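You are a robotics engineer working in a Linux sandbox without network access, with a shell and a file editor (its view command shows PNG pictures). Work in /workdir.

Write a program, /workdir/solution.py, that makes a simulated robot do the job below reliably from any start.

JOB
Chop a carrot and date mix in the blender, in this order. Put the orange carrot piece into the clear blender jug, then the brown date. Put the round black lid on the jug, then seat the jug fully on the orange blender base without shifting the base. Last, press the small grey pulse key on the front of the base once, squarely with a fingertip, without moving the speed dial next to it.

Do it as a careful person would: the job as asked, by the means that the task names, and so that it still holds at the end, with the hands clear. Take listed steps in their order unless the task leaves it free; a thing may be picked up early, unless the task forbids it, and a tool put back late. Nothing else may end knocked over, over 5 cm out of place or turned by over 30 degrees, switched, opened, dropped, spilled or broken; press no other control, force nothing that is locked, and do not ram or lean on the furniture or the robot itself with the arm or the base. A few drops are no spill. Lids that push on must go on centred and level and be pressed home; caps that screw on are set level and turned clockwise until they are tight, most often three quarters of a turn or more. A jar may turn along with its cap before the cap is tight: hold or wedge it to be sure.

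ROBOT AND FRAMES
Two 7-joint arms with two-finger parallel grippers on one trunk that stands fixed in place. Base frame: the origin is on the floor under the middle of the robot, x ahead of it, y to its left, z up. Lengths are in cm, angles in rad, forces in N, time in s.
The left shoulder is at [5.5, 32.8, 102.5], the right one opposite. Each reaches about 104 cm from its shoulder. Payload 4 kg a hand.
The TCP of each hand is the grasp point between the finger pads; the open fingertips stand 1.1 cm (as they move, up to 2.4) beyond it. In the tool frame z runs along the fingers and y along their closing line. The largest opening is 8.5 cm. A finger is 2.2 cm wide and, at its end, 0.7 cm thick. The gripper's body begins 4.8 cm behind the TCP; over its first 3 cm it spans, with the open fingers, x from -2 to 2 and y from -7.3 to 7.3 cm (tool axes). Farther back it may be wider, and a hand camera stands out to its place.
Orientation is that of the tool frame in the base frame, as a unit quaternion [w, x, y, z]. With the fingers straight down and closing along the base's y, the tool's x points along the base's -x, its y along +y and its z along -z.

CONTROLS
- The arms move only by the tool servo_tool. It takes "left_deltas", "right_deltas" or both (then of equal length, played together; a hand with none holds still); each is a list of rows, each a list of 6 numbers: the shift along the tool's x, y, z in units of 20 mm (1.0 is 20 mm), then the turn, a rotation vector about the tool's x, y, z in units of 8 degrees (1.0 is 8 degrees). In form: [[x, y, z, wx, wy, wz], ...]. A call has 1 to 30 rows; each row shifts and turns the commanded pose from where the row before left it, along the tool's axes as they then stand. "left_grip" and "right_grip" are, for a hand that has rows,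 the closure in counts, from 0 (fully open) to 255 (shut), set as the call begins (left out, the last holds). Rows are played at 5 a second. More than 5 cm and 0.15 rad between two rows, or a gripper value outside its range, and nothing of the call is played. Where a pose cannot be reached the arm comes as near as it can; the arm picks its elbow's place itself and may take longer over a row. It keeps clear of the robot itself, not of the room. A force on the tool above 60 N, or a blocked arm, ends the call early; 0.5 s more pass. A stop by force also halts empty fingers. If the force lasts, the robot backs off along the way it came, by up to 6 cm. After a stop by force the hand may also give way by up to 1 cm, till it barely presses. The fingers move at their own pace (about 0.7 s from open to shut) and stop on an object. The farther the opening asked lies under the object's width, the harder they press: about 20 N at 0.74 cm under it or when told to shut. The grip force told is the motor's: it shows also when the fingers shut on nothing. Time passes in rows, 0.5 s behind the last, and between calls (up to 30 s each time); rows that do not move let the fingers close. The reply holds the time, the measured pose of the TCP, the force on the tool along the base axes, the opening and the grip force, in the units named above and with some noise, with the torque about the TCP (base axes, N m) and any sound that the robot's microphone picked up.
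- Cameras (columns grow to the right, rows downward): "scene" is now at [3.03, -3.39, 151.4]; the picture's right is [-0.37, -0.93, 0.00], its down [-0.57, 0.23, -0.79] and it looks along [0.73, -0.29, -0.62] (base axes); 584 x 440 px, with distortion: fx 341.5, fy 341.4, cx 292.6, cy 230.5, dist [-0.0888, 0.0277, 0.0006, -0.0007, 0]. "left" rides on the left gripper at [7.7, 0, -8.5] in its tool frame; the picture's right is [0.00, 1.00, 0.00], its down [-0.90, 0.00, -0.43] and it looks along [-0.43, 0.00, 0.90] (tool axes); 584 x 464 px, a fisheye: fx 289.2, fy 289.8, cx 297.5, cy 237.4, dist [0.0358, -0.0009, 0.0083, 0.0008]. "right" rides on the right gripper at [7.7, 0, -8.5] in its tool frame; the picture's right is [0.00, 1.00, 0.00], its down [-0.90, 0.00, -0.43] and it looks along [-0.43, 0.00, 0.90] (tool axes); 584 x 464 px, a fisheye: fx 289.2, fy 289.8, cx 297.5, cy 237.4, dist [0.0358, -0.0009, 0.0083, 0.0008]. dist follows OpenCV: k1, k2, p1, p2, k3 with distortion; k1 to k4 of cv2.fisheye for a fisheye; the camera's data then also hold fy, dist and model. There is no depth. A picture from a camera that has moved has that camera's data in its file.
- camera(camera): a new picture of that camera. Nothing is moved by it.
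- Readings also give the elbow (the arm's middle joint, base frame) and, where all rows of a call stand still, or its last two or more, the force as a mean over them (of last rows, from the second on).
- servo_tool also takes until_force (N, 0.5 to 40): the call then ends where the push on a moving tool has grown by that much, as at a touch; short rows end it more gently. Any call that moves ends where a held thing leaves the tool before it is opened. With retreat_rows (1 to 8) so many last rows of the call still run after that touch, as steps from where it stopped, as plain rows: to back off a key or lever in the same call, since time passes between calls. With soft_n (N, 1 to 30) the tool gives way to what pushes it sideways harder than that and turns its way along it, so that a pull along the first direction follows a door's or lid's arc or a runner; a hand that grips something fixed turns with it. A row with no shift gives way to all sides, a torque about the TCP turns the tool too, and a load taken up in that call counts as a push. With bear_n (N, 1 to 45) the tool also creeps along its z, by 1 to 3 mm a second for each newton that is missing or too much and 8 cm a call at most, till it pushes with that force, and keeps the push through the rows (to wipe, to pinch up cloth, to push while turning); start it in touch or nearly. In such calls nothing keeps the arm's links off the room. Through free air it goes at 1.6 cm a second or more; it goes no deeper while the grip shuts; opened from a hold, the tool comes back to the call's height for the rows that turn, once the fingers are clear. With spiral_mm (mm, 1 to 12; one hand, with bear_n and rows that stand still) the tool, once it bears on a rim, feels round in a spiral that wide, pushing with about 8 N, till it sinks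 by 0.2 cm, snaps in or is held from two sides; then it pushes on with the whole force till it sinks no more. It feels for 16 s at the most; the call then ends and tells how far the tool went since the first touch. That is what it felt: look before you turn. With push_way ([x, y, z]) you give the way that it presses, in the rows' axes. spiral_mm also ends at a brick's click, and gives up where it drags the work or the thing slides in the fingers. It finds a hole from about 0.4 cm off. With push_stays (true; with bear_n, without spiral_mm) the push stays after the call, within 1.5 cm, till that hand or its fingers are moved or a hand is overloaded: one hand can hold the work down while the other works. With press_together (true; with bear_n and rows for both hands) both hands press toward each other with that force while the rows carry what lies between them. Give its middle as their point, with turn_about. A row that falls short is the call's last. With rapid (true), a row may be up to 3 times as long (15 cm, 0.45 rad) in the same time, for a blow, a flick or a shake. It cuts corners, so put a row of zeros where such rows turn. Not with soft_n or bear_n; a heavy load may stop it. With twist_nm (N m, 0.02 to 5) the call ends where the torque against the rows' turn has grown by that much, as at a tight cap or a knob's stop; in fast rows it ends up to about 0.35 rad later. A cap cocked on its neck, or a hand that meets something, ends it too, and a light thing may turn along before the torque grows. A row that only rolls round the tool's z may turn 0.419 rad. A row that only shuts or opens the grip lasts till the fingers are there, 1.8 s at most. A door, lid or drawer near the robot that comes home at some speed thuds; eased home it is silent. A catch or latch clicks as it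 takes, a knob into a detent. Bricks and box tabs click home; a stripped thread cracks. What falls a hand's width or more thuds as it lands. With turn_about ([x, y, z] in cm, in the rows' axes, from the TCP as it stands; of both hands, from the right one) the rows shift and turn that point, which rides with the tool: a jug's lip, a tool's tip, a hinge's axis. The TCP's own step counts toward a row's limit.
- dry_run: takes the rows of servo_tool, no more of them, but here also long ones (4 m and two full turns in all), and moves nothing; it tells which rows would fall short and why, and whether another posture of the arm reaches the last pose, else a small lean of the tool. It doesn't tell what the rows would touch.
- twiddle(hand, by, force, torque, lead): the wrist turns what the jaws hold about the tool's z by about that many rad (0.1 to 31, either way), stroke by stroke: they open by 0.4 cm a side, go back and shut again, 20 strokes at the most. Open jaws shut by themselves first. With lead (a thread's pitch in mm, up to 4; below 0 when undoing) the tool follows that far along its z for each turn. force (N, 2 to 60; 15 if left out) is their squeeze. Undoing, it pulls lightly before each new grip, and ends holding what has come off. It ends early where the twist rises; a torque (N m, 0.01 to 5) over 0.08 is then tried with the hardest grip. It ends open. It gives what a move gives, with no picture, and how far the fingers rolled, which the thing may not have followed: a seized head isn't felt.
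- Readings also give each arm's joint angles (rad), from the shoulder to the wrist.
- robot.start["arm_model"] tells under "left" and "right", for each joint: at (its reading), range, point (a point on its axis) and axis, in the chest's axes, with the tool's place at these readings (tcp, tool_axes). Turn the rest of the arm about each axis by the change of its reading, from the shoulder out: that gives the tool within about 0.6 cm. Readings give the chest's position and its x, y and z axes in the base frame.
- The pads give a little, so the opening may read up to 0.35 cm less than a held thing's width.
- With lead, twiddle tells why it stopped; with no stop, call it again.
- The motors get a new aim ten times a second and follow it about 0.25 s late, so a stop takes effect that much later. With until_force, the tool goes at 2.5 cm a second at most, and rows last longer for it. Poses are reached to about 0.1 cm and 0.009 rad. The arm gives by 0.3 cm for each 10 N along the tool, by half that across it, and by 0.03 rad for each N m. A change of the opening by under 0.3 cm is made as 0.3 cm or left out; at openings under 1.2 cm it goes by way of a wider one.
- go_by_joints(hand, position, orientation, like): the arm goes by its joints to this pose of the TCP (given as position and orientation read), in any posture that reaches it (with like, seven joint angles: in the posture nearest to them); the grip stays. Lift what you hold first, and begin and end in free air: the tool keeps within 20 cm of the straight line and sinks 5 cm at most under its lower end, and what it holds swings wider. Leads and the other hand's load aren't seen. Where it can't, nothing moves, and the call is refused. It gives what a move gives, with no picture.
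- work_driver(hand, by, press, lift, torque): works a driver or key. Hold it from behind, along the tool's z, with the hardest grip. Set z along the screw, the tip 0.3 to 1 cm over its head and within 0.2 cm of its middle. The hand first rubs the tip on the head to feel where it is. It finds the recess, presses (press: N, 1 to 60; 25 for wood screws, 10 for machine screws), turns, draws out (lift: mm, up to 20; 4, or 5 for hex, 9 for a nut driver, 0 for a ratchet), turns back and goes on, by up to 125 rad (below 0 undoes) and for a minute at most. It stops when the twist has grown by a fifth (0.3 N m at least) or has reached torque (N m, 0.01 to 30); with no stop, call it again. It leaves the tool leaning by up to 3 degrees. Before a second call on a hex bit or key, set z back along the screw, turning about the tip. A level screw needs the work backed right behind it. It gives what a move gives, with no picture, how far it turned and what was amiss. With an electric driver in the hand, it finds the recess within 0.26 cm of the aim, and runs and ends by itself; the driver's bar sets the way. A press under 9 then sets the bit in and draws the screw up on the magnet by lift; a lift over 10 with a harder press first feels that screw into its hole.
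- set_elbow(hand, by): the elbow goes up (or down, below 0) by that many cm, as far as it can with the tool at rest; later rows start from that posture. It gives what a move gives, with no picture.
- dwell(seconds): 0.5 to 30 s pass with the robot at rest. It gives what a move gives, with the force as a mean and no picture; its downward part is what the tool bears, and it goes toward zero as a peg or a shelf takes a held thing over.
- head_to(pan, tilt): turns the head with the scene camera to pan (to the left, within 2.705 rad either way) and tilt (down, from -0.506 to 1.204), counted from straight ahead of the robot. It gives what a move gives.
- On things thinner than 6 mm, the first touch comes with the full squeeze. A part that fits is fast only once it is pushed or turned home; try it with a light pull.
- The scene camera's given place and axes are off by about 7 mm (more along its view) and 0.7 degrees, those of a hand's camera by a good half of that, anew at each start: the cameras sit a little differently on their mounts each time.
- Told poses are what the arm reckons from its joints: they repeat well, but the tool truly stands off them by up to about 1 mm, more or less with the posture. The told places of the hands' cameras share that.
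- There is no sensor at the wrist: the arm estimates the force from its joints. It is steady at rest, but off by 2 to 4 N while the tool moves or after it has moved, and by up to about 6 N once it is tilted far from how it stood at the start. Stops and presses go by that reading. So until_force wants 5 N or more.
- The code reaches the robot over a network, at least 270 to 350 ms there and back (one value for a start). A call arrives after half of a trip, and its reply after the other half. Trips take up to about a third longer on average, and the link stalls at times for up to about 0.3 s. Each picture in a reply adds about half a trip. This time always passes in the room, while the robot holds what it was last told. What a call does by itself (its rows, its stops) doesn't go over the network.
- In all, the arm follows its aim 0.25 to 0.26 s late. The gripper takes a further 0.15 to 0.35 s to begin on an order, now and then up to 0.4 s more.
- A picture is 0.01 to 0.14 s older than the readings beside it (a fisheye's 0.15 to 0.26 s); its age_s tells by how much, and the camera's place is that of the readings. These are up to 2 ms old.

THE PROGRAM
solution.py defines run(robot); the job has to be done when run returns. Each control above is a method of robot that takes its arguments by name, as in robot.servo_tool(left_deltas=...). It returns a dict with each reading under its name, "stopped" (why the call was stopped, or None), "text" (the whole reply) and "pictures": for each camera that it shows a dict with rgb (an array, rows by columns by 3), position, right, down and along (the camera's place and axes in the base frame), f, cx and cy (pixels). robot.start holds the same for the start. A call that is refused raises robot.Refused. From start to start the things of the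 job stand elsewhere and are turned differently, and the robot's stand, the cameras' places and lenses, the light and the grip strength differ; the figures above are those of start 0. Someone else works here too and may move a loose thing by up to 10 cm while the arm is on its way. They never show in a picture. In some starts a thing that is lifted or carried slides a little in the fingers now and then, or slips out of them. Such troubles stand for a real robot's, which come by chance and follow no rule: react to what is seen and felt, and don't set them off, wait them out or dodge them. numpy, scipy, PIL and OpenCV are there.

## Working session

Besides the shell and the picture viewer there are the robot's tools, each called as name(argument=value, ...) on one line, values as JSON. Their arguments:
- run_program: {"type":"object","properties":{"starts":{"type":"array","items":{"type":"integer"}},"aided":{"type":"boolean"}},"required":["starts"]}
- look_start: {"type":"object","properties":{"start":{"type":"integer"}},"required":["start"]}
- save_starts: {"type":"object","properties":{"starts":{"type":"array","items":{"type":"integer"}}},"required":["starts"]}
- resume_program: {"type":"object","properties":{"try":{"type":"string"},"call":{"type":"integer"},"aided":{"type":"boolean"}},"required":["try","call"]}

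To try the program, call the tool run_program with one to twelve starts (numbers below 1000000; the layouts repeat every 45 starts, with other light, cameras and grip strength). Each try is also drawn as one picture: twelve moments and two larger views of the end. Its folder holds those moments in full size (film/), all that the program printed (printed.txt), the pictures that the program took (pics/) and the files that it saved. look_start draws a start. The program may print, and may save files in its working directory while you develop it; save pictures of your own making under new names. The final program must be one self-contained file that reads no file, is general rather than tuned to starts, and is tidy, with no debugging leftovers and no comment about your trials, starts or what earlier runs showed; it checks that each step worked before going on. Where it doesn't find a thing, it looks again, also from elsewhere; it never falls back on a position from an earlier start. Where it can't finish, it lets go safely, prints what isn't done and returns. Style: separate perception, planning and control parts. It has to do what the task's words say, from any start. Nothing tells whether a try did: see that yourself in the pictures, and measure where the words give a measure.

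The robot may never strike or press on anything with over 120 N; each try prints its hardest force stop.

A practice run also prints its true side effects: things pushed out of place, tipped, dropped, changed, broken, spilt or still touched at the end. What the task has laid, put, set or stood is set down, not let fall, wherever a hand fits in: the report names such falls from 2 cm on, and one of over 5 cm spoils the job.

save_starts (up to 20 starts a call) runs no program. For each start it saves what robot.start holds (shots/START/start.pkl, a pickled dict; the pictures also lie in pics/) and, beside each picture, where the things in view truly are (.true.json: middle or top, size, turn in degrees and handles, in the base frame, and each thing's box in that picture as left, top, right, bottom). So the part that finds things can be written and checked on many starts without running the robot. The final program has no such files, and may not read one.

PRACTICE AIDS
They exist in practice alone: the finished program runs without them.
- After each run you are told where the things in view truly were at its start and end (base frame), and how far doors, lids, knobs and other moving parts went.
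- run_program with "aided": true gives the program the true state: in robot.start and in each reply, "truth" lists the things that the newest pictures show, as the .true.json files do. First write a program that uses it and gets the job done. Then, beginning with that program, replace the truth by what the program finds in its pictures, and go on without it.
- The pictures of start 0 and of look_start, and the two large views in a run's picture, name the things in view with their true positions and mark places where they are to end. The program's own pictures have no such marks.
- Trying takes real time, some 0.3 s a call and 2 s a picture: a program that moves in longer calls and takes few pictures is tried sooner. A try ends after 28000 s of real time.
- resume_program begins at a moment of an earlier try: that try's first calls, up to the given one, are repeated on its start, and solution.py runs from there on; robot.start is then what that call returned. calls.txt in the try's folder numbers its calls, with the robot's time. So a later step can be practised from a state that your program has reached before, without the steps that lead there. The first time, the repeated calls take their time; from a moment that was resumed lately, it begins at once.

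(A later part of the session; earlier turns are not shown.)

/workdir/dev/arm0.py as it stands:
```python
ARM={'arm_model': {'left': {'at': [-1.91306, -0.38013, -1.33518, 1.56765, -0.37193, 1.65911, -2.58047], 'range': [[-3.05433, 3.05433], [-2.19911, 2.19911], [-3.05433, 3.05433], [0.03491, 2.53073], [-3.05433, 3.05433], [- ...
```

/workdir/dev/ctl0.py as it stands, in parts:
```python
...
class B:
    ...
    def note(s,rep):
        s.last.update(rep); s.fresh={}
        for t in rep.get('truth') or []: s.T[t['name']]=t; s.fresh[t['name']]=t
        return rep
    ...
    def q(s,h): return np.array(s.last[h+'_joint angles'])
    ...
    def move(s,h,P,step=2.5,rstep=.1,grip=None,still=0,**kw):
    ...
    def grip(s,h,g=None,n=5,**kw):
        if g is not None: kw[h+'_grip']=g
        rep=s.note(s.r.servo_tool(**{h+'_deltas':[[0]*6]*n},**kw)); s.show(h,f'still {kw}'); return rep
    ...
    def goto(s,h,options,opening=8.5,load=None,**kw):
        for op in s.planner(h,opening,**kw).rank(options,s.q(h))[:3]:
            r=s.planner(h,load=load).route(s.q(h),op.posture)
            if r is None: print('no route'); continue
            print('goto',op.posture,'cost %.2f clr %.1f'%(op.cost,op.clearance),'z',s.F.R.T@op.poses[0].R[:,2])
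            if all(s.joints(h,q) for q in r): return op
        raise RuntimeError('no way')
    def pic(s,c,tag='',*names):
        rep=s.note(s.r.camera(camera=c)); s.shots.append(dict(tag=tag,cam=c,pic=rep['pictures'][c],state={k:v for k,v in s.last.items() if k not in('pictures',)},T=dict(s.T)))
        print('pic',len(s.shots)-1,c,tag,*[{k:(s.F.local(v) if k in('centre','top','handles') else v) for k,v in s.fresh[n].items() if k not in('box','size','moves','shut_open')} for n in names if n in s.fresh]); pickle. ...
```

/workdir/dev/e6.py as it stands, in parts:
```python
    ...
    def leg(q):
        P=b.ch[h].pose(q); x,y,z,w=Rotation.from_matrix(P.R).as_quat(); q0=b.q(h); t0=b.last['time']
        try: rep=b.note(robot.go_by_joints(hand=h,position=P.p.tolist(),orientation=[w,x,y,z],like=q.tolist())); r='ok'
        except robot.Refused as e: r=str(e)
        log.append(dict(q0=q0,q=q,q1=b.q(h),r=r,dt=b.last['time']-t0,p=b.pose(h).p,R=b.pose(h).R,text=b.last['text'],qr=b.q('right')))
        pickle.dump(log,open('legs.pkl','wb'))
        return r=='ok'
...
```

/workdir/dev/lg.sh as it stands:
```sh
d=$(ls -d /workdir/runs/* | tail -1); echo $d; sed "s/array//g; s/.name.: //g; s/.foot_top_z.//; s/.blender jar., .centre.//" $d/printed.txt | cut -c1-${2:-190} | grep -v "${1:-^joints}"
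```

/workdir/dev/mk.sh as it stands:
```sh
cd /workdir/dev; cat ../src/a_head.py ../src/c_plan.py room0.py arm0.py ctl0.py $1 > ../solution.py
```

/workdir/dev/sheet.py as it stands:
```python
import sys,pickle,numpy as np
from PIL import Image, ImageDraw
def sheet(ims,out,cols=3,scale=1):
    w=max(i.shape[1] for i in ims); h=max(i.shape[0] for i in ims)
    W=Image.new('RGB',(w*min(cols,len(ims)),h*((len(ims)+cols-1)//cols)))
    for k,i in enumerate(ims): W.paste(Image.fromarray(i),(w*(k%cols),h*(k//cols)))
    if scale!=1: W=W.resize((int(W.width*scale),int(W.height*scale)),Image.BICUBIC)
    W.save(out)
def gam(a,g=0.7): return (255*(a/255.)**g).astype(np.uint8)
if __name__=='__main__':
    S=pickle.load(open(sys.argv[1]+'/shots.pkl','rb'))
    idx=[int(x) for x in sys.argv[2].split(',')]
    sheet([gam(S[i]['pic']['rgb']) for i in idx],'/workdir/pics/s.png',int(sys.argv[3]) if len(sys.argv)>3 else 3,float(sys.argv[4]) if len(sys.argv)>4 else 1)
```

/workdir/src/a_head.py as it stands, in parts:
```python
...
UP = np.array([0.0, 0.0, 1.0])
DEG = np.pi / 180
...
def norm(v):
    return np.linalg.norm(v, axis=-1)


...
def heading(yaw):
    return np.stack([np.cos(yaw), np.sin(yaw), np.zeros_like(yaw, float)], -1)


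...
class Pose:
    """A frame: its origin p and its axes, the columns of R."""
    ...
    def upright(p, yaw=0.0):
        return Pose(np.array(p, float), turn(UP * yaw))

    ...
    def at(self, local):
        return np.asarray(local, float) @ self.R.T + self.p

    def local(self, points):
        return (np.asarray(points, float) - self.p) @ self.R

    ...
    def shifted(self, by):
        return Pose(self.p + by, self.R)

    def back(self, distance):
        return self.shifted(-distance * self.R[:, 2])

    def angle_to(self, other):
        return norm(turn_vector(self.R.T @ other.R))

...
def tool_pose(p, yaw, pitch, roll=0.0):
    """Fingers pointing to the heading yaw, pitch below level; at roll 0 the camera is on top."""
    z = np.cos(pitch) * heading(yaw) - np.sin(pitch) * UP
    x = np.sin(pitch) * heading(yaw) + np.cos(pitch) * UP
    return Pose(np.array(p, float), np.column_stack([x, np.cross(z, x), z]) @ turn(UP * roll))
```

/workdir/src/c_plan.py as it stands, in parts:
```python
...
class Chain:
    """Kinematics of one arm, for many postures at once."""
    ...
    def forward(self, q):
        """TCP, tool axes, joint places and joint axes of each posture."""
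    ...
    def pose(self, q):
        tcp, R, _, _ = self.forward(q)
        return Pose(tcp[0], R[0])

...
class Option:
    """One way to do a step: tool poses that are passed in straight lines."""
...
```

```bash
cd /workdir/dev && cat > t2.py <<'EOF'
exec(open('../src/a_head.py').read()+open('../src/c_plan.py').read()+open('arm0.py').read())
import pickle
np.set_printoptions(precision=2,suppress=True,linewidth=160)
L=Chain(ARM,'left')
log=pickle.load(open('../runs/014_start0/legs.pkl','rb'))
def feats(q0,q):
    t=np.linspace(0,1,30)[:,None]; Q=q0+t*(q-q0); p,R,J,A=L.forward(Q)
    Jt=np.concatenate([np.cross(A,p[:,None]-J)/30,A],2); sv=np.linalg.svd(Jt,compute_uv=False)[:,-1]
    f=dict(sv_end=sv[-1],sv_min=sv.min(),dq=np.abs(q-q0).max(),el_dz=J[-1,3,2]-J[0,3,2],wr_dz=J[-1,5,2]-J[0,5,2],el_tcp=J[-1,3,2]-p[-1,2],el_wr=J[-1,3,2]-J[-1,5,2],tz=R[-1,2,2],
      el_move=norm(J[-1,3]-J[0,3]),tcp_move=norm(p[-1]-p[0]),ang=Pose(p[0],R[0]).angle_to(Pose(p[-1],R[-1])),dev=norm(p-(p[0]+t*(p[-1]-p[0]))).max(),sag=min(p[0,2],p[-1,2])-p[:,2].min())
    for k,n in enumerate('xyz'): f['el'+n]=J[-1,3,k]; f['wr'+n]=J[-1,5,k]; f['p'+n]=p[-1,k]
    for k in range(7): f['q%d'%(k+1)]=q[k]; f['aq%d'%(k+1)]=abs(q[k])
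    return f
X=[];Y=[]
for l in log:
    e=np.abs(l['q1']-l['q']).max()
    if l['r']!='ok' or e>.33: X.append(feats(l['q0'],l['q'])); Y.append(1)
    if l['r']=='ok': X.append(feats(l['q0'],l['q1'])); Y.append(0)
Y=np.array(Y); out=[]
for k in X[0]:
    v=np.array([x[k] for x in X]); auc=(v[Y==1][:,None]>v[Y==0]).mean(); out.append((abs(auc-.5),k,round(auc,2)))
print([o[1:] for o in sorted(out)[::-1][:8]])
print(' '.join('%d:%s'%(i,'R' if l['r']!='ok' else '%.2f'%np.abs(l['q1']-l['q']).max()) for i,l in enumerate(log)))
for i in (12,43,54,55,56,57,58): print(i,log[i]['q0'],log[i]['q'])
print(log[5]['text'][:300])
EOF
python3 t2.py
```

```text
[('aq2', np.float64(0.89)), ('elz', np.float64(0.12)), ('tz', np.float64(0.85)), ('ely', np.float64(0.81)), ('sag', np.float64(0.2)), ('el_dz', np.float64(0.21)), ('el_move', np.float64(0.79)), ('wrz', np.float64(0.25))]
0:0.01 1:0.00 2:0.01 3:0.01 4:R 5:1.40 6:0.01 7:R 8:0.08 9:0.04 10:0.05 11:2.06 12:R 13:0.03 14:0.05 15:0.01 16:0.10 17:0.02 18:0.01 19:0.21 20:0.31 21:0.04 22:0.15 23:0.09 24:1.06 25:0.01 26:0.01 27:R 28:0.07 29:0.03 30:0.01 31:0.34 32:0.04 33:0.03 34:0.03 35:0.01 36:R 37:0.00 38:0.01 39:0.02 40:0.12 41:0.08 42:0.04 43:R 44:0.03 45:0.13 46:0.14 47:0.01 48:0.01 49:0.03 50:0.03 51:0.04 52:0.06 53:0.08 54:R 55:0.07 56:R 57:0.03 58:R 59:0.01 60:0.03 61:0.02 62:0.06 63:0.10 64:0.05 65:0.03 66:0.01 67:0.02 68:0.02 69:0.39 70:0.04 71:0.11 72:0.14 73:0.04 74:0.24 75:0.01 76:0.29 77:0.13 78:0.11 79:0.04 80:0.01 81:0.07 82:0.12 83:0.02 84:0.09 85:0.04 86:0.14 87:0.13 88:0.46 89:0.06 90:0.10 91:0.01 92:0.02 93:0.07 94:0.03
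12 [-0.42 -0.28 -0.33  2.2   1.43 -1.7  -1.3 ] [-0.35  0.5  -0.35  1.89  1.54 -1.78 -1.41]
43 [ 1.18 -0.35  2.25  0.37  2.22 -1.91 -1.29] [ 1.87 -1.24  0.95  0.34  2.   -1.45 -1.38]
54 [-1.29  0.63  0.82  1.46  1.01 -1.68 -2.22] [-0.96  0.49  0.19  1.87  1.09 -1.81 -1.45]
55 [-1.29  0.63  0.82  1.46  1.01 -1.68 -2.22] [-0.31  0.86  1.1   1.04  0.93 -1.94 -2.36]
56 [-0.33  0.84  1.03  1.04  0.99 -1.91 -2.33] [-0.08  0.93  0.73  1.07  0.83 -1.72 -2.04]
57 [-0.33  0.84  1.03  1.04  0.99 -1.91 -2.33] [-0.27  0.87  0.16  0.72  1.81 -1.78 -2.66]
58 [-0.27  0.87  0.19  0.73  1.78 -1.79 -2.65] [-1.71  1.21 -0.63  1.36  1.39 -1.58 -1.14]
time: 18.9
left_position: [53.09, 27.55, 128.45]
left_orientation: [0.411, 0.593, -0.216, 0.658]
left_ft_force: [-0.4, -1.6, 1.6]
left_ft_torque: [0.33, 0.52, 0.11]
left_gripper_width: 8.51
left_grasp_force: 0.1
left_joint angles: [-1.391, 0.487, -1.112, 2.023, 1.525, -1.185, -0.983]
left_elbow: [8.
```

```bash
cd /workdir/dev
cat > e7.py <<'EOF'
def run(robot):
    b=B(robot); F=b.F=Pose.upright([79.2,-56.4,0],2.9*DEG); h='right'
    b.note(robot.dwell(seconds=0.5))
    TP=lambda p,y,pt,r=0: F@tool_pose(p,y*DEG,pt*DEG,r*DEG)
    def J():
        t=b.T['blender jar']; y=(t['yaw']+90)*DEG; return Pose.upright(np.r_[t['centre'][:2],84.9]-2.3*heading(y),y)
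    N=('blender jar','blender lid','blender beater')
    r=b.move(h,b.pose(h).shifted(UP*6))
    b.goto('left',[Option([TP((-18,62,122),y,pt)]) for y in(-70,-80) for pt in(10,5)])
    b.pic('scene','',*N); b.pic('left','',*N)
    hook=tool_pose((8.2,0.8,15.7),85*DEG,-4*DEG,98*DEG); j=J(); g=j@hook
    ops=[]
    for dy in (0,10,-10):
        s=Pose.upright(F.at([0,0,101.5]),j.yaw+dy*DEG); mid=Pose.upright(F.at([-14,8,106]),j.yaw)
        ops.append(Option([g.back(9).shifted(UP*12),g.back(7),g,g.shifted(UP*21),mid@hook,s.shifted(UP*4.5)@hook,s@hook,(s@hook).back(9)],abs(dy)*.01))
    op=b.goto(h,ops,3,jug=False); P=op.poses
    b.move(h,P[1],grip=200,still=3); b.pic(h,'',*N); b.move(h,g,.5,still=3); b.pic(h,'',*N); b.grip(h,0,6); b.pic(h,'',*N)
    for dz in (1,2,5):
        b.move(h,g.shifted(UP*dz),.5,still=3); b.pic(h,'',*N)
    b.pic('left','',*N)
    b.move(h,P[3:6],2,still=3); b.pic(h,'',*N); b.pic('left','',*N); b.pic('scene','',*N)
    c=F.local(b.T['blender beater']['centre']); print('foot',c)
    S=b.pose(h).shifted(F.R@(np.array([0,0,101.5+3.1])-c))
    b.move(h,S.shifted(UP*2.5),1,still=3); b.pic(h,'',*N); b.pic('left')
    for dz in (1,0.3,-.2,-.6):
        b.move(h,S.shifted(UP*dz),.3,still=3); b.pic(h,'',*N)
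    b.grip(h,200); b.move(h,b.pose(h).back(9),1,still=2); b.move(h,S.back(9),1,still=2); b.pic(h,'',*N); b.pic('left','',*N)
    b.move(h,S.back(18),2,still=2); b.pic(h)
    ops=[Option([TP((-22,-4,99),y,pt,r),TP((-18,-4,96.4+2.4*np.sin(pt*DEG)),y,pt,r),TP((-13,-4,96.4+2.4*np.sin(pt*DEG)),y,pt,r)],(np.hypot(y,pt)/15)**2) for y in(0,-5,-10,-15) for pt in (0,5,10,15) for r in (0,90,-90)]
    op=b.goto(h,ops,0,jug=False,base=False); b.pic(h)
    R=op.poses[0].R; K=Pose(F.at([-10.9,-4,96.4])-2.4*R[:,2],R); ax=F.R[:,0]
    b.move(h,K.shifted(-4*ax),grip=255,still=4); b.pic(h); b.move(h,K.shifted(-1*ax),1,still=3); b.pic(h)
    print([n for n in b.fresh])
    for d in (-.4,-.2,0,.15,.3,.45,.6,.8,-1):
        b.move(h,K.shifted(d*ax),.2,still=2); print([(t['name'],{k:v for k,v in t.items() if k not in('box','size','name','foot_top_z','shut_open','moves')}) for t in b.pic(h)['truth'] if 'key' in t['name'] or 'beater' in t['name']])
    b.move(h,op.poses[0])
    print(' '*2500)
EOF
sh mk.sh e7.py
```

```text
(no output)
```

resume_program(try="007_start0", call=55, aided=true)

```text
start 0: the program crashed; ended at 172 s after 42 calls; force stops 0; side effects: none; picture: runs/015_start0/film.png
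truly, at the start (base frame, cm): carrot piece middle [54.5, 10.1, 86.3], turned -177.0 degrees; blender jar middle [57.6, -38.1, 97.5], turned 138.0 degrees; date middle [72.9, 16.2, 85.8], turned 74.0 degrees; blender lid middle [58.1, -14.4, 87.5], turned -177.0 degrees; blender jar mouth top [59.2, -36.4, 109.9], turned 138.0 degrees; blender drive top [79.2, -56.4, 101.5], turned -87.0 degrees; blender beater middle [59.2, -36.4, 88.0], turned to -0.0 degrees (shut 0.0, open 360.0); faceted water tumbler middle [64.2, 48.7, 93.8], turned -177.0 degrees; faceted water tumbler middle [73.0, 43.9, 93.8], turned -177.0 degrees; juicer switch middle [72.9, -31.9, 91.5], turned to -0.0 degrees (shut 0.0, open 44.0); faceted water tumbler middle [65.9, 58.5, 93.8], turned -177.0 degrees; 10 litre water bottle middle [29.6, -75.9, 108.0], turned -177.0 degrees; 20 litre water bottle middle [8.0, -65.9, 111.0], turned -177.0 degrees
truly, at the end (base frame, cm): carrot piece middle [79.2, -54.3, 105.0], turned 94.0 degrees; blender jar middle [77.9, -57.9, 114.0], turned 131.0 degrees; date middle [72.9, 16.2, 85.8], turned 74.0 degrees; blender lid middle [79.8, -56.4, 127.8], turned 147.0 degrees; blender jar mouth top [79.6, -56.4, 126.5], turned 131.0 degrees; blender drive top [79.2, -56.4, 101.5], turned -87.0 degrees; blender pulse key middle [68.9, -60.9, 96.4], slid to -0.0 (shut 0.0, open 0.4); blender speed dial middle [67.9, -54.8, 95.7], turned to 0.0 degrees (shut 0.0, open 100.0); blender beater middle [79.6, -56.4, 104.5], turned to 33.4 degrees (shut 0.0, open 360.0); steel table spoon middle [70.9, 1.2, 94.1], turned 3.0 degrees; steel table spoon middle [74.5, 6.4, 94.1], turned -69.0 degrees; blender middle [79.1, -56.4, 93.9], turned -87.0 degrees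; steel table spoon middle [74.9, -3.6, 94.1], turned 75.0 degrees; juicer switch middle [72.9, -31.9, 91.5], turned to -0.0 degrees (shut 0.0, open 44.0); steel table spoon middle [80.4, 4.7, 94.0], turned -141.0 degrees; small pail middle [73.2, -77.7, 103.0], turned -177.0 degrees
truly, parts that move: blender beater turns from 0 (shut) to 360 (open) degrees: -0 at the start, -0 to 33.4 on the way, 33.4 at the end; juicer switch turns from 0 (shut) to 44 (open) degrees: -0 at the start, -0 to -0 on the way, -0 at the end; blender pulse key slides from 0 (shut) to 4 (open) mm: -0 at the start, -0 to -0 on the way, -0 at the end; blender speed dial turns from 0 (shut) to 100 (open) degrees: 0 at the start, 0 to 0 on the way, 0 at the end
 104.6], 'now': 33.2}
move err 0.09 0.006 t 160.4 p [ -5.04  -5.54 117.32] F [0.4, -3.4, 2.2] T [0.36, 0.02, 0.25] w 8.51 0.2 
pic 17 right  {'name': 'blender jar', 'centre': array([ -1.37,  -1.43, 114.  ]), 'yaw': 131.0, 'tilt': 0, 'foot_top_z': [101.4, 126.5], 'handles': array([[ -7.84,  -6.61, 117.2 ]])} {'name': 'blender lid', 'centre': array([  0.6 ,  -0.03, 127.8 ]), 'yaw': 147.0, 'tilt': 0, 'foot_top_z': [125.2, 130.4], 'handles': array([[  0.6 ,  -0.03, 129.4 ]])} {'name': 'blender beater', 'centre': array([  0.4 ,  -0.02, 104.5 ]), 'axis': [0.0, 0.0, 1.0], 'pivot': [79.6, -56.4, 104.5], 'now': 33.4}
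still {'right_grip': 200} t 163.8 p [ -5.06  -5.56 117.31] F [0.5, -3.2, 2.3] T [0.38, 0.03, 0.25] w 1.88 0.1 
move err 0.06 0.000 t 166.9 p [-10.87   1.34 116.71] F [0.6, -3.0, -0.8] T [0.11, -0.21, 0.16] w 1.88 0.2 
move err 0.06 0.005 t 168.4 p [-10.86   1.22 117.41] F [0.7, -3.2, 0.5] T [0.29, 0.03, 0.19] w 1.88 0.2 
pic 18 right  {'name': 'blender jar', 'centre': array([ -1.37,  -1.43, 114.  ]), 'yaw': 131.0, 'tilt': 0, 'foot_top_z': [101.4, 126.5], 'handles': array([[ -7.84,  -6.61, 117.2 ]])} {'name': 'blender lid', 'centre': array([  0.6 ,  -0.03, 127.8 ]), 'yaw': 147.0, 'tilt': 0, 'foot_top_z': [125.2, 130.4], 'handles': array([[  0.6 ,  -0.03, 129.4 ]])} {'name': 'blender beater', 'centre': array([  0.4 ,  -0.02, 104.5 ]), 'axis': [0.0, 0.0, 1.0], 'pivot': [79.6, -56.4, 104.5], 'now': 33.4}
pic 19 left  {'name': 'blender jar', 'centre': array([ -1.37,  -1.43, 114.  ]), 'yaw': 131.0, 'tilt': 0, 'foot_top_z': [101.4, 126.5], 'handles': array([[ -7.84,  -6.61, 117.2 ]])} {'name': 'blender lid', 'centre': array([  0.6 ,  -0.03, 127.8 ]), 'yaw': 147.0, 'tilt': 0, 'foot_top_z': [125.2, 130.4], 'handles': array([[  0.6 ,  -0.03, 129.4 ]])} {'name': 'blender beater', 'centre': array([  0.4 ,  -0.02, 104.5 ]), 'axis': [0.0, 0.0, 1.0], 'pivot': [79.6, -56.4, 104.5], 'now': 33.4}
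move err 0.06 0.009 t 171.7 p [-16.6    8.19 116.75] F [0.7, -2.7, 2.5] T [0.6, 0.15, 0.19] w 1.88 0.0 
pic 20 right 
no route
no route
no route
Traceback (most recent call last):
  File "solution.py", line 444, in run
    op=b.goto(h,ops,0,jug=False,base=False); b.pic(h)
  File "solution.py", line 411, in goto
    raise RuntimeError('no way')
RuntimeError: no way
```

```bash
cd /workdir/dev && sh lg.sh '^joints' 420 | sed "s/'handles': ([^)]*)//g; s/'blender //g; s/'centre': //g; s/  */ /g; s/move err//" | cut -c1-260
```

```text
/workdir/runs/015_start0
 0.07 0.003 t 106.0 p [-18.75 20.99 123.32] F [1.2, -2.0, 0.7] T [0.24, 0.25, 0.16] w 7.52 0.1 
goto [-0.76 1.15 -1.89 1.74 0.94 0.4 0.15] cost 0.16 clr 14.6 z [ 0.34 -0.93 -0.17]
pic 0 scene {: ([-20.55, 19.36, 97.5 ]), 'yaw': 138.0, 'tilt': 0, : [84.9, 110.0], } {lid', ([-18.86, 20.98, 111.3 ]), 'yaw': 153.0, 'tilt': 0, 'foot_top_z': [108.7, 113.9], } {beater', ([-18.96, 20.99, 88. ]), 'axis': [0.0, 0.0, 1.0], 'pivot': [59.2, -36.4, 8
pic 1 left {: ([-20.55, 19.36, 97.5 ]), 'yaw': 138.0, 'tilt': 0, : [84.9, 110.0], } {lid', ([-18.86, 20.98, 111.3 ]), 'yaw': 153.0, 'tilt': 0, 'foot_top_z': [108.7, 113.9], } {beater', ([-18.96, 20.99, 88. ]), 'axis': [0.0, 0.0, 1.0], 'pivot': [59.2, -36.4, 87
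goto [ 0.44 0.51 -0.38 2.36 1.62 1.82 1.74] cost 0.98 clr 6.9 z [ 0.64 -0.76 0.07]
 0.10 0.004 t 121.3 p [-28.72 19.95 100.17] F [1.2, -1.7, 1.4] T [0.42, 0.13, 0.15] w 1.88 0.1 
pic 2 right {: ([-20.55, 19.36, 97.5 ]), 'yaw': 138.0, 'tilt': 0, : [84.9, 110.0], } {lid', ([-18.86, 20.98, 111.3 ]), 'yaw': 153.0, 'tilt': 0, 'foot_top_z': [108.7, 113.9], } {beater', ([-18.96, 20.99, 88. ]), 'axis': [0.0, 0.0, 1.0], 'pivot': [59.2, -36.4, 8
 0.08 0.007 t 126.3 p [-24.09 14.67 100.64] F [-0.6, -3.8, 2.1] T [0.45, 0.21, 0.49] w 1.84 0.0 
pic 3 right {: ([-20.55, 19.36, 97.5 ]), 'yaw': 138.0, 'tilt': 0, : [84.9, 110.0], } {lid', ([-18.86, 20.98, 111.3 ]), 'yaw': 153.0, 'tilt': 0, 'foot_top_z': [108.7, 113.9], } {beater', ([-18.96, 20.99, 88. ]), 'axis': [0.0, 0.0, 1.0], 'pivot': [59.2, -36.4, 8
still {'right_grip': 0} t 129.8 p [-24.1 14.56 100.83] F [0.8, -3.7, 6.2] T [0.44, 0.24, 0.28] w 8.36 0.0 
pic 4 right {: ([-20.65, 19.37, 97.5 ]), 'yaw': 137.0, 'tilt': 0, : [84.9, 110.0], } {lid', ([-18.87, 20.88, 111.4 ]), 'yaw': 153.0, 'tilt': 0, 'foot_top_z': [108.7, 114.0], } {beater', ([-18.97, 20.89, 88. ]), 'axis': [0.0, 0.0, 1.0], 'pivot': [59.2, -36.5, 8
 0.28 0.008 t 132.2 p [-24.16 14.71 101.34] F [-0.7, -3.2, -3.2] T [0.25, 0.17, 0.35] w 8.57 0.2 
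pic 5 right {: ([-20.56, 19.06, 97.6 ]), 'yaw': 132.0, 'tilt': 1, : [84.8, 110.5], } {lid', ([-18.38, 20.56, 111.5 ]), 'yaw': 148.0, 'tilt': 1, 'foot_top_z': [108.6, 114.4], } {beater', ([-19.09, 20.49, 88.1 ]), 'axis': [0.03, 0.0, 1.0], 'pivot': [59.1, -36.9,
 0.05 0.007 t 134.8 p [-24.19 14.6 102.59] F [1.5, -2.6, -4.0] T [0.12, 0.45, -0.05] w 8.57 0.0 
pic 6 right {: ([-20.58, 18.67, 98.7 ]), 'yaw': 129.0, 'tilt': 3, : [85.7, 111.8], } {lid', ([-17.91, 19.93, 112.5 ]), 'yaw': 144.0, 'tilt': 3, 'foot_top_z': [109.4, 115.7], } {beater', ([-19.11, 20.09, 89.2 ]), 'axis': [0.05, -0.01, 1.0], 'pivot': [59.0, -37.
 0.08 0.004 t 138.3 p [-24.17 14.58 105.53] F [-1.7, -3.3, -6.5] T [-0.08, 0.29, 0.42] w 8.57 0.1 
pic 7 right {: ([-20.48, 18.76, 101.7 ]), 'yaw': 129.0, 'tilt': 3, : [88.7, 114.8], } {lid', ([-17.92, 19.83, 115.5 ]), 'yaw': 144.0, 'tilt': 3, 'foot_top_z': [112.4, 118.6], } {beater', ([-19.1 , 20.19, 92.2 ]), 'axis': [0.05, -0.01, 1.0], 'pivot': [59.1, -37
pic 8 left {: ([-20.48, 18.76, 101.7 ]), 'yaw': 129.0, 'tilt': 3, : [88.7, 114.8], } {lid', ([-17.92, 19.83, 115.5 ]), 'yaw': 144.0, 'tilt': 3, 'foot_top_z': [112.5, 118.6], } {beater', ([-19.1 , 20.19, 92.2 ]), 'axis': [0.05, -0.01, 1.0], 'pivot': [59.1, -37.
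 0.24 0.004 t 145.9 p [ -5.33 -6.59 121.67] F [-0.1, -3.9, -4.5] T [0.08, 0.41, 0.34] w 8.57 0.1 
pic 9 right {: ([ -1.62, -2.42, 117.9 ]), 'yaw': 129.0, 'tilt': 3, : [104.8, 130.9], } {lid', ([ 0.93, -1.35, 131.7 ]), 'yaw': 144.0, 'tilt': 3, 'foot_top_z': [128.6, 134.8], } {beater', ([ -0.25, -0.99, 108.3 ]), 'axis': [0.05, -0.01, 1.0], 'pivot': [79.0, -5
pic 10 left {: ([ -1.62, -2.42, 117.9 ]), 'yaw': 129.0, 'tilt': 3, : [104.8, 130.9], } {lid', ([ 0.93, -1.35, 131.7 ]), 'yaw': 144.0, 'tilt': 3, 'foot_top_z': [128.6, 134.7], } {beater', ([ -0.25, -0.99, 108.3 ]), 'axis': [0.05, -0.01, 1.0], 'pivot': [79.0, -5
pic 11 scene {: ([ -1.62, -2.42, 117.9 ]), 'yaw': 129.0, 'tilt': 3, : [104.8, 130.9], } {lid', ([ 0.93, -1.35, 131.6 ]), 'yaw': 144.0, 'tilt': 3, 'foot_top_z': [128.6, 134.7], } {beater', ([ -0.25, -0.99, 108.3 ]), 'axis': [0.05, -0.01, 1.0], 'pivot': [79.0, -
foot [ -0.25 -0.99 108.3 ]
 0.04 0.000 t 149.3 p [ -5.1 -5.58 120.44] F [0.8, -3.8, -3.9] T [0.22, 0.36, 0.27] w 8.57 0.0 
pic 12 right {: ([ -1.47, -1.43, 116.6 ]), 'yaw': 129.0, 'tilt': 3, : [103.6, 129.7], } {lid', ([ 1.18, -0.36, 130.4 ]), 'yaw': 144.0, 'tilt': 3, 'foot_top_z': [127.3, 133.5], } {beater', ([ 0. , 0. , 107.1]), 'axis': [0.05, -0.01, 1.0], 'pivot': [79.2, -56.4,
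pic 13 left 
 0.09 0.000 t 152.8 p [ -4.99 -5.59 118.99] F [1.3, -4.4, -4.6] T [0.08, 0.33, 0.32] w 8.57 0.1 
pic 14 right {: ([ -1.37, -1.43, 115.2 ]), 'yaw': 129.0, 'tilt': 3, : [102.1, 128.2], } {lid', ([ 1.28, -0.37, 129. ]), 'yaw': 144.0, 'tilt': 3, 'foot_top_z': [125.9, 132.1], } {beater', ([ 0.1 , -0.01, 105.7 ]), 'axis': [0.05, -0.01, 1.0], 'pivot': [79.3, -56
 0.07 0.000 t 155.4 p [ -5.15 -5.62 118.28] F [-0.6, -3.8, -5.8] T [0.03, 0.26, 0.48] w 8.61 0.1 
pic 15 right {: ([ -1.48, -1.53, 114.5 ]), 'yaw': 129.0, 'tilt': 3, : [101.4, 127.5], } {lid', ([ 1.08, -0.36, 128.3 ]), 'yaw': 144.0, 'tilt': 3, 'foot_top_z': [125.2, 131.3], } {beater', ([ -0.1 , 0.01, 104.9 ]), 'axis': [0.05, -0.01, 1.0], 'pivot': [79.1, -5
 0.21 0.008 t 157.8 p [ -5.07 -5.61 117.98] F [-2.0, -3.8, -0.5] T [0.16, 0.16, 0.5] w 8.51 0.0 
pic 16 right {: ([ -1.38, -1.53, 114.2 ]), 'yaw': 129.0, 'tilt': 2, : [101.3, 127.1], } {lid', ([ 1.08, -0.46, 128. ]), 'yaw': 144.0, 'tilt': 2, 'foot_top_z': [125.0, 131.0], } {beater', ([ 0.1 , -0.01, 104.7 ]), 'axis': [0.04, -0.01, 1.0], 'pivot': [79.3, -56
 0.09 0.006 t 160.4 p [ -5.04 -5.54 117.32] F [0.4, -3.4, 2.2] T [0.36, 0.02, 0.25] w 8.51 0.2 
pic 17 right {: ([ -1.37, -1.43, 114. ]), 'yaw': 131.0, 'tilt': 0, : [101.4, 126.5], } {lid', ([ 0.6 , -0.03, 127.8 ]), 'yaw': 147.0, 'tilt': 0, 'foot_top_z': [125.2, 130.4], } {beater', ([ 0.4 , -0.02, 104.5 ]), 'axis': [0.0, 0.0, 1.0], 'pivot': [79.6, -56.4,
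still {'right_grip': 200} t 163.8 p [ -5.06 -5.56 117.31] F [0.5, -3.2, 2.3] T [0.38, 0.03, 0.25] w 1.88 0.1 
 0.06 0.000 t 166.9 p [-10.87 1.34 116.71] F [0.6, -3.0, -0.8] T [0.11, -0.21, 0.16] w 1.88 0.2 
 0.06 0.005 t 168.4 p [-10.86 1.22 117.41] F [0.7, -3.2, 0.5] T [0.29, 0.03, 0.19] w 1.88 0.2 
pic 18 right {: ([ -1.37, -1.43, 114. ]), 'yaw': 131.0, 'tilt': 0, : [101.4, 126.5], } {lid', ([ 0.6 , -0.03, 127.8 ]), 'yaw': 147.0, 'tilt': 0, 'foot_top_z': [125.2, 130.4], } {beater', ([ 0.4 , -0.02, 104.5 ]), 'axis': [0.0, 0.0, 1.0], 'pivot': [79.6, -56.4,
pic 19 left {: ([ -1.37, -1.43, 114. ]), 'yaw': 131.0, 'tilt': 0, : [101.4, 126.5], } {lid', ([ 0.6 , -0.03, 127.8 ]), 'yaw': 147.0, 'tilt': 0, 'foot_top_z': [125.2, 130.4], } {beater', ([ 0.4 , -0.02, 104.5 ]), 'axis': [0.0, 0.0, 1.0], 'pivot': [79.6, -56.4, 
 0.06 0.009 t 171.7 p [-16.6 8.19 116.75] F [0.7, -2.7, 2.5] T [0.6, 0.15, 0.19] w 1.88 0.0 
pic 20 right 
no route
no route
no route
Traceback (most recent call last):
 File "solution.py", line 444, in run
 op=b.goto(h,ops,0,jug=False,base=False); b.pic(h)
 File "solution.py", line 411, in goto
 raise RuntimeError('no way')
RuntimeError: no way
```

```bash
cd /workdir/dev
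sed -i 's/r=s.planner(h,load=load).route/r=s.planner(h,opening,load=load,jug=kw.get("jug",True)).route/' ctl0.py
cat > e8.py <<'EOF'
def run(robot):
    b=B(robot); F=b.F=Pose.upright([79.2,-56.4,0],2.9*DEG); h='right'
    b.note(robot.dwell(seconds=0.5))
    TP=lambda p,y,pt,r=0: F@tool_pose(p,y*DEG,pt*DEG,r*DEG)
    ops=[Option([TP((-22,-2,103),y,pt,r),TP((-18,-4,96.4+2.4*np.sin(pt*DEG)),y,pt,r),TP((-13,-4,96.4+2.4*np.sin(pt*DEG)),y,pt,r)],(np.hypot(y,pt)/15)**2) for y in(0,-5,-10,-15) for pt in (0,5,10,15) for r in (0,90,-90)]
    op=b.goto(h,ops,0,jug=False,base=False); b.pic(h)
    R=op.poses[0].R; K=Pose(F.at([-10.9,-4,96.4])-2.4*R[:,2],R); ax=F.R[:,0]; print(F.R.T@R)
    b.move(h,K.shifted(-4*ax),grip=255,still=4); b.pic(h); b.move(h,K.shifted(-1*ax),1,still=3); b.pic(h)
    print([b.fresh[n] for n in b.fresh if 'key' in n or 'dial' in n])
    for d in (-.3,0,.15,.3,.45,.6,.8,-1):
        b.move(h,K.shifted(d*ax),.2,still=2); print([(t['name'][-5:],t.get('now'),t['centre']) for t in b.pic(h)['truth'] if 'key' in t['name'] or 'beater' in t['name'] or t['name']=='blender'])
    b.move(h,op.poses[0])
    print(' '*2500)
EOF
sh mk.sh e8.py
```

```text
(no output)
```

resume_program(try="015_start0", call=97, aided=true)

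```text
start 0: the program ran to its end; ended at 213 s after 25 calls; force stops 0; side effects: none; picture: runs/016_start0/film.png
truly, at the start (base frame, cm): carrot piece middle [54.5, 10.1, 86.3], turned -177.0 degrees; blender jar middle [57.6, -38.1, 97.5], turned 138.0 degrees; date middle [72.9, 16.2, 85.8], turned 74.0 degrees; blender lid middle [58.1, -14.4, 87.5], turned -177.0 degrees; blender jar mouth top [59.2, -36.4, 109.9], turned 138.0 degrees; blender drive top [79.2, -56.4, 101.5], turned -87.0 degrees; blender beater middle [59.2, -36.4, 88.0], turned to -0.0 degrees (shut 0.0, open 360.0); faceted water tumbler middle [64.2, 48.7, 93.8], turned -177.0 degrees; faceted water tumbler middle [73.0, 43.9, 93.8], turned -177.0 degrees; juicer switch middle [72.9, -31.9, 91.5], turned to -0.0 degrees (shut 0.0, open 44.0); faceted water tumbler middle [65.9, 58.5, 93.8], turned -177.0 degrees; 10 litre water bottle middle [29.6, -75.9, 108.0], turned -177.0 degrees; 20 litre water bottle middle [8.0, -65.9, 111.0], turned -177.0 degrees
truly, at the end (base frame, cm): carrot piece middle [79.2, -53.8, 105.0], turned 114.0 degrees; blender jar middle [78.3, -57.9, 114.0], turned 132.0 degrees; date middle [72.9, 16.2, 85.8], turned 74.0 degrees; blender lid middle [80.1, -56.4, 127.9], turned 148.0 degrees; blender jar mouth top [79.9, -56.4, 126.5], turned 132.0 degrees; blender drive top [79.5, -56.5, 101.5], turned -86.0 degrees; blender pulse key middle [69.3, -61.2, 96.4], slid to -0.0 (shut 0.0, open 0.4); blender speed dial middle [68.3, -55.1, 95.7], turned to 0.0 degrees (shut 0.0, open 100.0); blender beater middle [79.9, -56.4, 104.5], turned to 78.7 degrees (shut 0.0, open 360.0); small pail middle [73.2, -77.7, 103.0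], turned -177.0 degrees; blender middle [79.4, -56.5, 93.9], turned -86.0 degrees; milk powder tin middle [73.2, -77.7, 90.7], turned -127.0 degrees; steel table spoon middle [70.9, 1.2, 94.1], turned 3.0 degrees; steel table spoon middle [74.5, 6.4, 94.1], turned -69.0 degrees; steel table spoon middle [74.9, -3.6, 94.1], turned 75.0 degrees; 10 litre water bottle middle [29.6, -75.9, 108.0], turned -177.0 degrees
truly, parts that move: blender beater turns from 0 (shut) to 360 (open) degrees: -0 at the start, -0 to 83 on the way, 78.7 at the end; juicer switch turns from 0 (shut) to 44 (open) degrees: -0 at the start, -0 to -0 on the way, -0 at the end; blender pulse key slides from 0 (shut) to 4 (open) mm: -0 at the start, -0 to 4 on the way, -0 at the end; blender speed dial turns from 0 (shut) to 100 (open) degrees: 0 at the start, 0 to 0 on the way, 0 at the end
```

```bash
cd /workdir/dev && sh lg.sh '^pic' 620 | sed "s/  */ /g; s/move err//"; python3 sheet.py ../runs/016_start0 0,1,2,8 4
```

```text
/workdir/runs/016_start0
goto [-0.74 0.62 0.03 2.37 0.57 -1.36 1.47] cost 2.10 clr 3.3 z [ 0.96 -0.26 -0.09]
joints dq 1.41 dt 6.0 err 0.158 t 179.7 p [-27.08 19.2 101.29] F [2.0, -2.4, 1.4] T [0.25, 0.53, 0.08] w 1.88 0.1 
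joints dq 1.25 dt 4.6 err 0.023 t 184.3 p [-21.97 -2.07 102.97] F [0.9, -1.2, 1.5] T [0.29, 0.38, 0.03] w 1.88 0.0 
[[ 0.26 0.08 0.96]
 [ 0.97 -0.02 -0.26]
 [ 0. 1. -0.09]]
 0.13 0.005 t 187.4 p [-17.26 -3.26 96.61] F [1.2, -2.3, 0.2] T [0.24, 0.2, 0.15] w 0.0 15.8 
 0.03 0.006 t 190.2 p [-14.2 -3.41 96.63] F [-0.8, -2.6, 1.0] T [0.16, 0.18, 0.32] w 0.0 16.0 
[{'blender pulse key', 'centre': [68.9, -60.9, 96.4], 'handles': [[68.5, -61.0, 96.4]], 'moves': 'slides', 'axis': [1.0, 0.05, 0.0], 'now': -0.0, 'shut_open': [0.0, 0.4]}, {'blender speed dial', 'centre': [67.9, -54.8, 95.7], 'handles': [[67.2, -54.8, 95.7]], 'moves': 'turns', 'axis': [1.0, 0.05, 0.0], 'pivot': [69.1, -54.7, 95.7], 'now': 0.0, 'shut_open': [0.0, 100.0]}]
 0.04 0.002 t 192.9 p [-13.5 -3.41 96.58] F [0.0, -3.0, 1.4] T [0.19, 0.33, 0.36] w 0.0 16.5 
[('e key', -0.0, [68.9, -60.9, 96.4]), ('ender', None, [79.1, -56.4, 93.9]), ('eater', 33.4, [79.6, -56.4, 104.5])]
 0.07 0.002 t 195.1 p [-13.27 -3.38 96.58] F [-1.0, -3.6, 1.1] T [0.16, 0.28, 0.4] w 0.0 15.9 
[('e key', 0.14, [69.0, -60.9, 96.4]), ('ender', None, [79.1, -56.4, 93.9]), ('eater', 33.4, [79.6, -56.4, 104.5])]
 0.05 0.002 t 197.3 p [-13.1 -3.37 96.58] F [-1.5, -3.5, 0.2] T [0.05, 0.15, 0.39] w 0.0 16.3 heard: click 
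[('e key', 0.3, [69.2, -60.9, 96.4]), ('ender', None, [79.1, -56.4, 93.9]), ('eater', 82.5, [79.6, -56.4, 104.5])]
 0.06 0.009 t 199.4 p [-12.97 -3.37 96.63] F [-3.7, -2.3, 0.0] T [0.01, 0.16, 0.27] w 0.0 16.1 
[('e key', 0.4, [69.3, -60.9, 96.4]), ('ender', None, [79.1, -56.4, 93.9]), ('eater', 82.6, [79.6, -56.4, 104.5])]
 0.21 0.003 t 201.7 p [-12.97 -3.35 96.61] F [-6.1, -2.2, 1.5] T [0.1, 0.32, 0.37] w 0.0 10.1 
[('e key', 0.4, [69.3, -60.9, 96.4]), ('ender', None, [79.1, -56.4, 93.9]), ('eater', 82.7, [79.6, -56.4, 104.5])]
 0.15 0.007 t 203.9 p [-12.75 -3.43 96.65] F [-10.1, -0.9, 1.9] T [0.13, 0.24, 0.14] w 0.0 9.7 
[('e key', 0.4, [69.5, -61.1, 96.4]), ('ender', None, [79.2, -56.5, 93.9]), ('eater', 82.9, [79.8, -56.4, 104.5])]
 0.19 0.009 t 206.2 p [-12.48 -3.52 96.71] F [-13.1, -2.5, 4.4] T [0.2, 0.39, 0.3] w 0.0 10.0 
[('e key', 0.4, [69.7, -61.2, 96.4]), ('ender', None, [79.4, -56.5, 93.9]), ('eater', 83.0, [79.9, -56.4, 104.5])]
 0.66 0.004 t 209.8 p [-13.6 -3.19 96.44] F [1.9, -3.1, 0.3] T [0.23, 0.13, 0.19] w 0.0 16.2 
[('e key', -0.0, [69.3, -61.2, 96.4]), ('ender', None, [79.4, -56.5, 93.9]), ('eater', 78.7, [79.9, -56.4, 104.5])]
 0.10 0.008 t 212.3 p [-22.09 -2.02 103.04] F [0.6, -2.4, -0.6] T [0.15, 0.14, 0.22] w 0.0 15.9 
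 
```

View /workdir/pics/s.png

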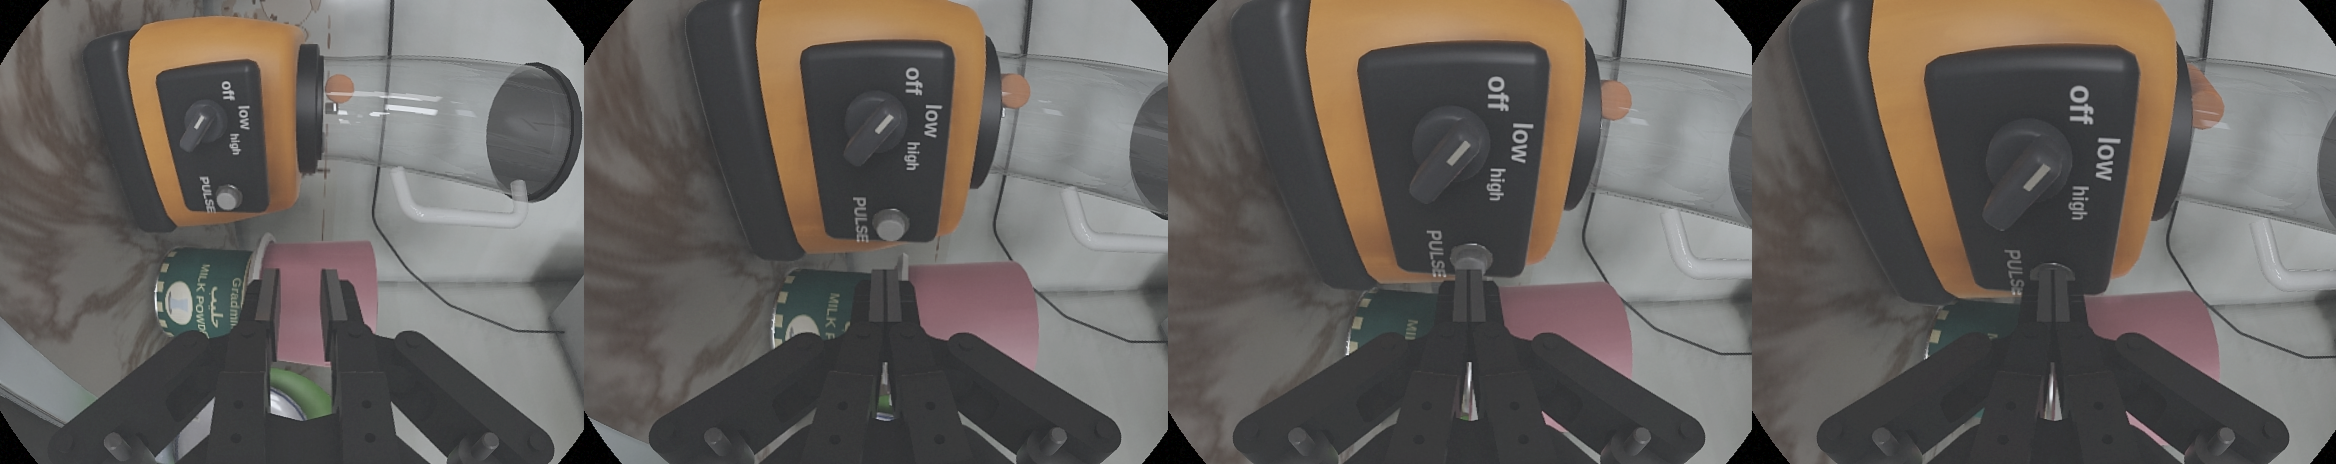

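```bash
cd /workdir/dev
cat > t3.py <<'EOF'
from cam import *
import pickle
from sheet import *
S=pickle.load(open(f'../runs/005_start0/shots.pkl','rb'))
c=[(i,s) for i,s in enumerate(S) if s['cam']=='right']
i,s=max(c,key=lambda t:np.percentile(t[1]['pic']['rgb'][250:400,100:480],60)); print(i,{k:v for k,v in s['pic'].items() if k in('f','cx','cy')})
im=gam(s['pic']['rgb'][250:],.45)
im2=gam(pickle.load(open('../shots/7/start.pkl','rb'))['pictures']['left']['rgb'][250:],.45)
sheet([im,im2],'/workdir/pics/s.png',1,2.6)
for k in list(range(0,45,4)):
    st=pickle.load(open(f'../shots/{k}/start.pkl','rb')); p=st['pictures']['left']; w,x,y,z=st['left_orientation']; R=Rot.from_quat([x,y,z,w]).as_matrix()
    print(k,p['rgb'].shape,p['f'],p['cx'],p['cy'],st['pictures']['right']['f'],np.round((p['position']-st['left_position'])@R,2),np.round(p['along']@R,3).tolist(),st['left_gripper_width'],p['along'].tolist())
EOF
python3 t3.py
```

```text
4 {'f': 289.2, 'cx': 297.5, 'cy': 237.4}
0 (464, 584, 3) 289.2 297.5 237.4 289.2 [ 7.6  -0.07 -8.3 ] [-0.431, 0.0, 0.902] 8.51 [0.4326, -0.0008, -0.9016]
4 (464, 584, 3) 289.2 297.5 237.4 289.2 [ 7.64 -0.07 -8.33] [-0.432, -0.0, 0.902] 8.53 [0.4334, -0.0028, -0.9012]
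8 (464, 584, 3) 289.2 297.5 237.4 289.2 [ 7.6  -0.04 -8.34] [-0.43, 0.001, 0.903] 8.53 [0.4317, 0.001, -0.9019]
12 (464, 584, 3) 289.2 297.5 237.4 289.2 [ 7.63 -0.03 -8.29] [-0.432, -0.0, 0.902] 8.51 [0.4334, -0.0001, -0.9012]
16 (464, 584, 3) 289.2 297.5 237.4 289.2 [ 7.61 -0.06 -8.32] [-0.429, 0.002, 0.903] 8.53 [0.4311, 0.0016, -0.9024]
20 (464, 584, 3) 289.2 297.5 237.4 289.2 [ 7.63 -0.06 -8.33] [-0.43, 0.001, 0.903] 8.52 [0.4299, 0.0009, -0.9029]
24 (464, 584, 3) 289.2 297.5 237.4 289.2 [ 7.64 -0.06 -8.3 ] [-0.431, 0.001, 0.902] 8.53 [0.4277, 0.0003, -0.904]
28 (464, 584, 3) 289.2 297.5 237.4 289.2 [ 7.6  -0.07 -8.3 ] [-0.432, 0.001, 0.902] 8.5 [0.4298, 0.0016, -0.9029]
32 (464, 584, 3) 289.2 297.5 237.4 289.2 [ 7.63 -0.06 -8.32] [-0.43, 0.001, 0.903] 8.51 [0.4303, 0.0014, -0.9027]
36 (464, 584, 3) 289.2 297.5 237.4 289.2 [ 7.63 -0.08 -8.32] [-0.432, 0.001, 0.902] 8.53 [0.4324, -0.0007, -0.9017]
40 (464, 584, 3) 289.2 297.5 237.4 289.2 [ 7.59 -0.06 -8.31] [-0.43, -0.001, 0.903] 8.52 [0.4302, -0.0007, -0.9027]
44 (464, 584, 3) 289.2 297.5 237.4 289.2 [ 7.61 -0.05 -8.33] [-0.43, 0.0, 0.903] 8.51 [0.4305, 0.0004, -0.9026]
```

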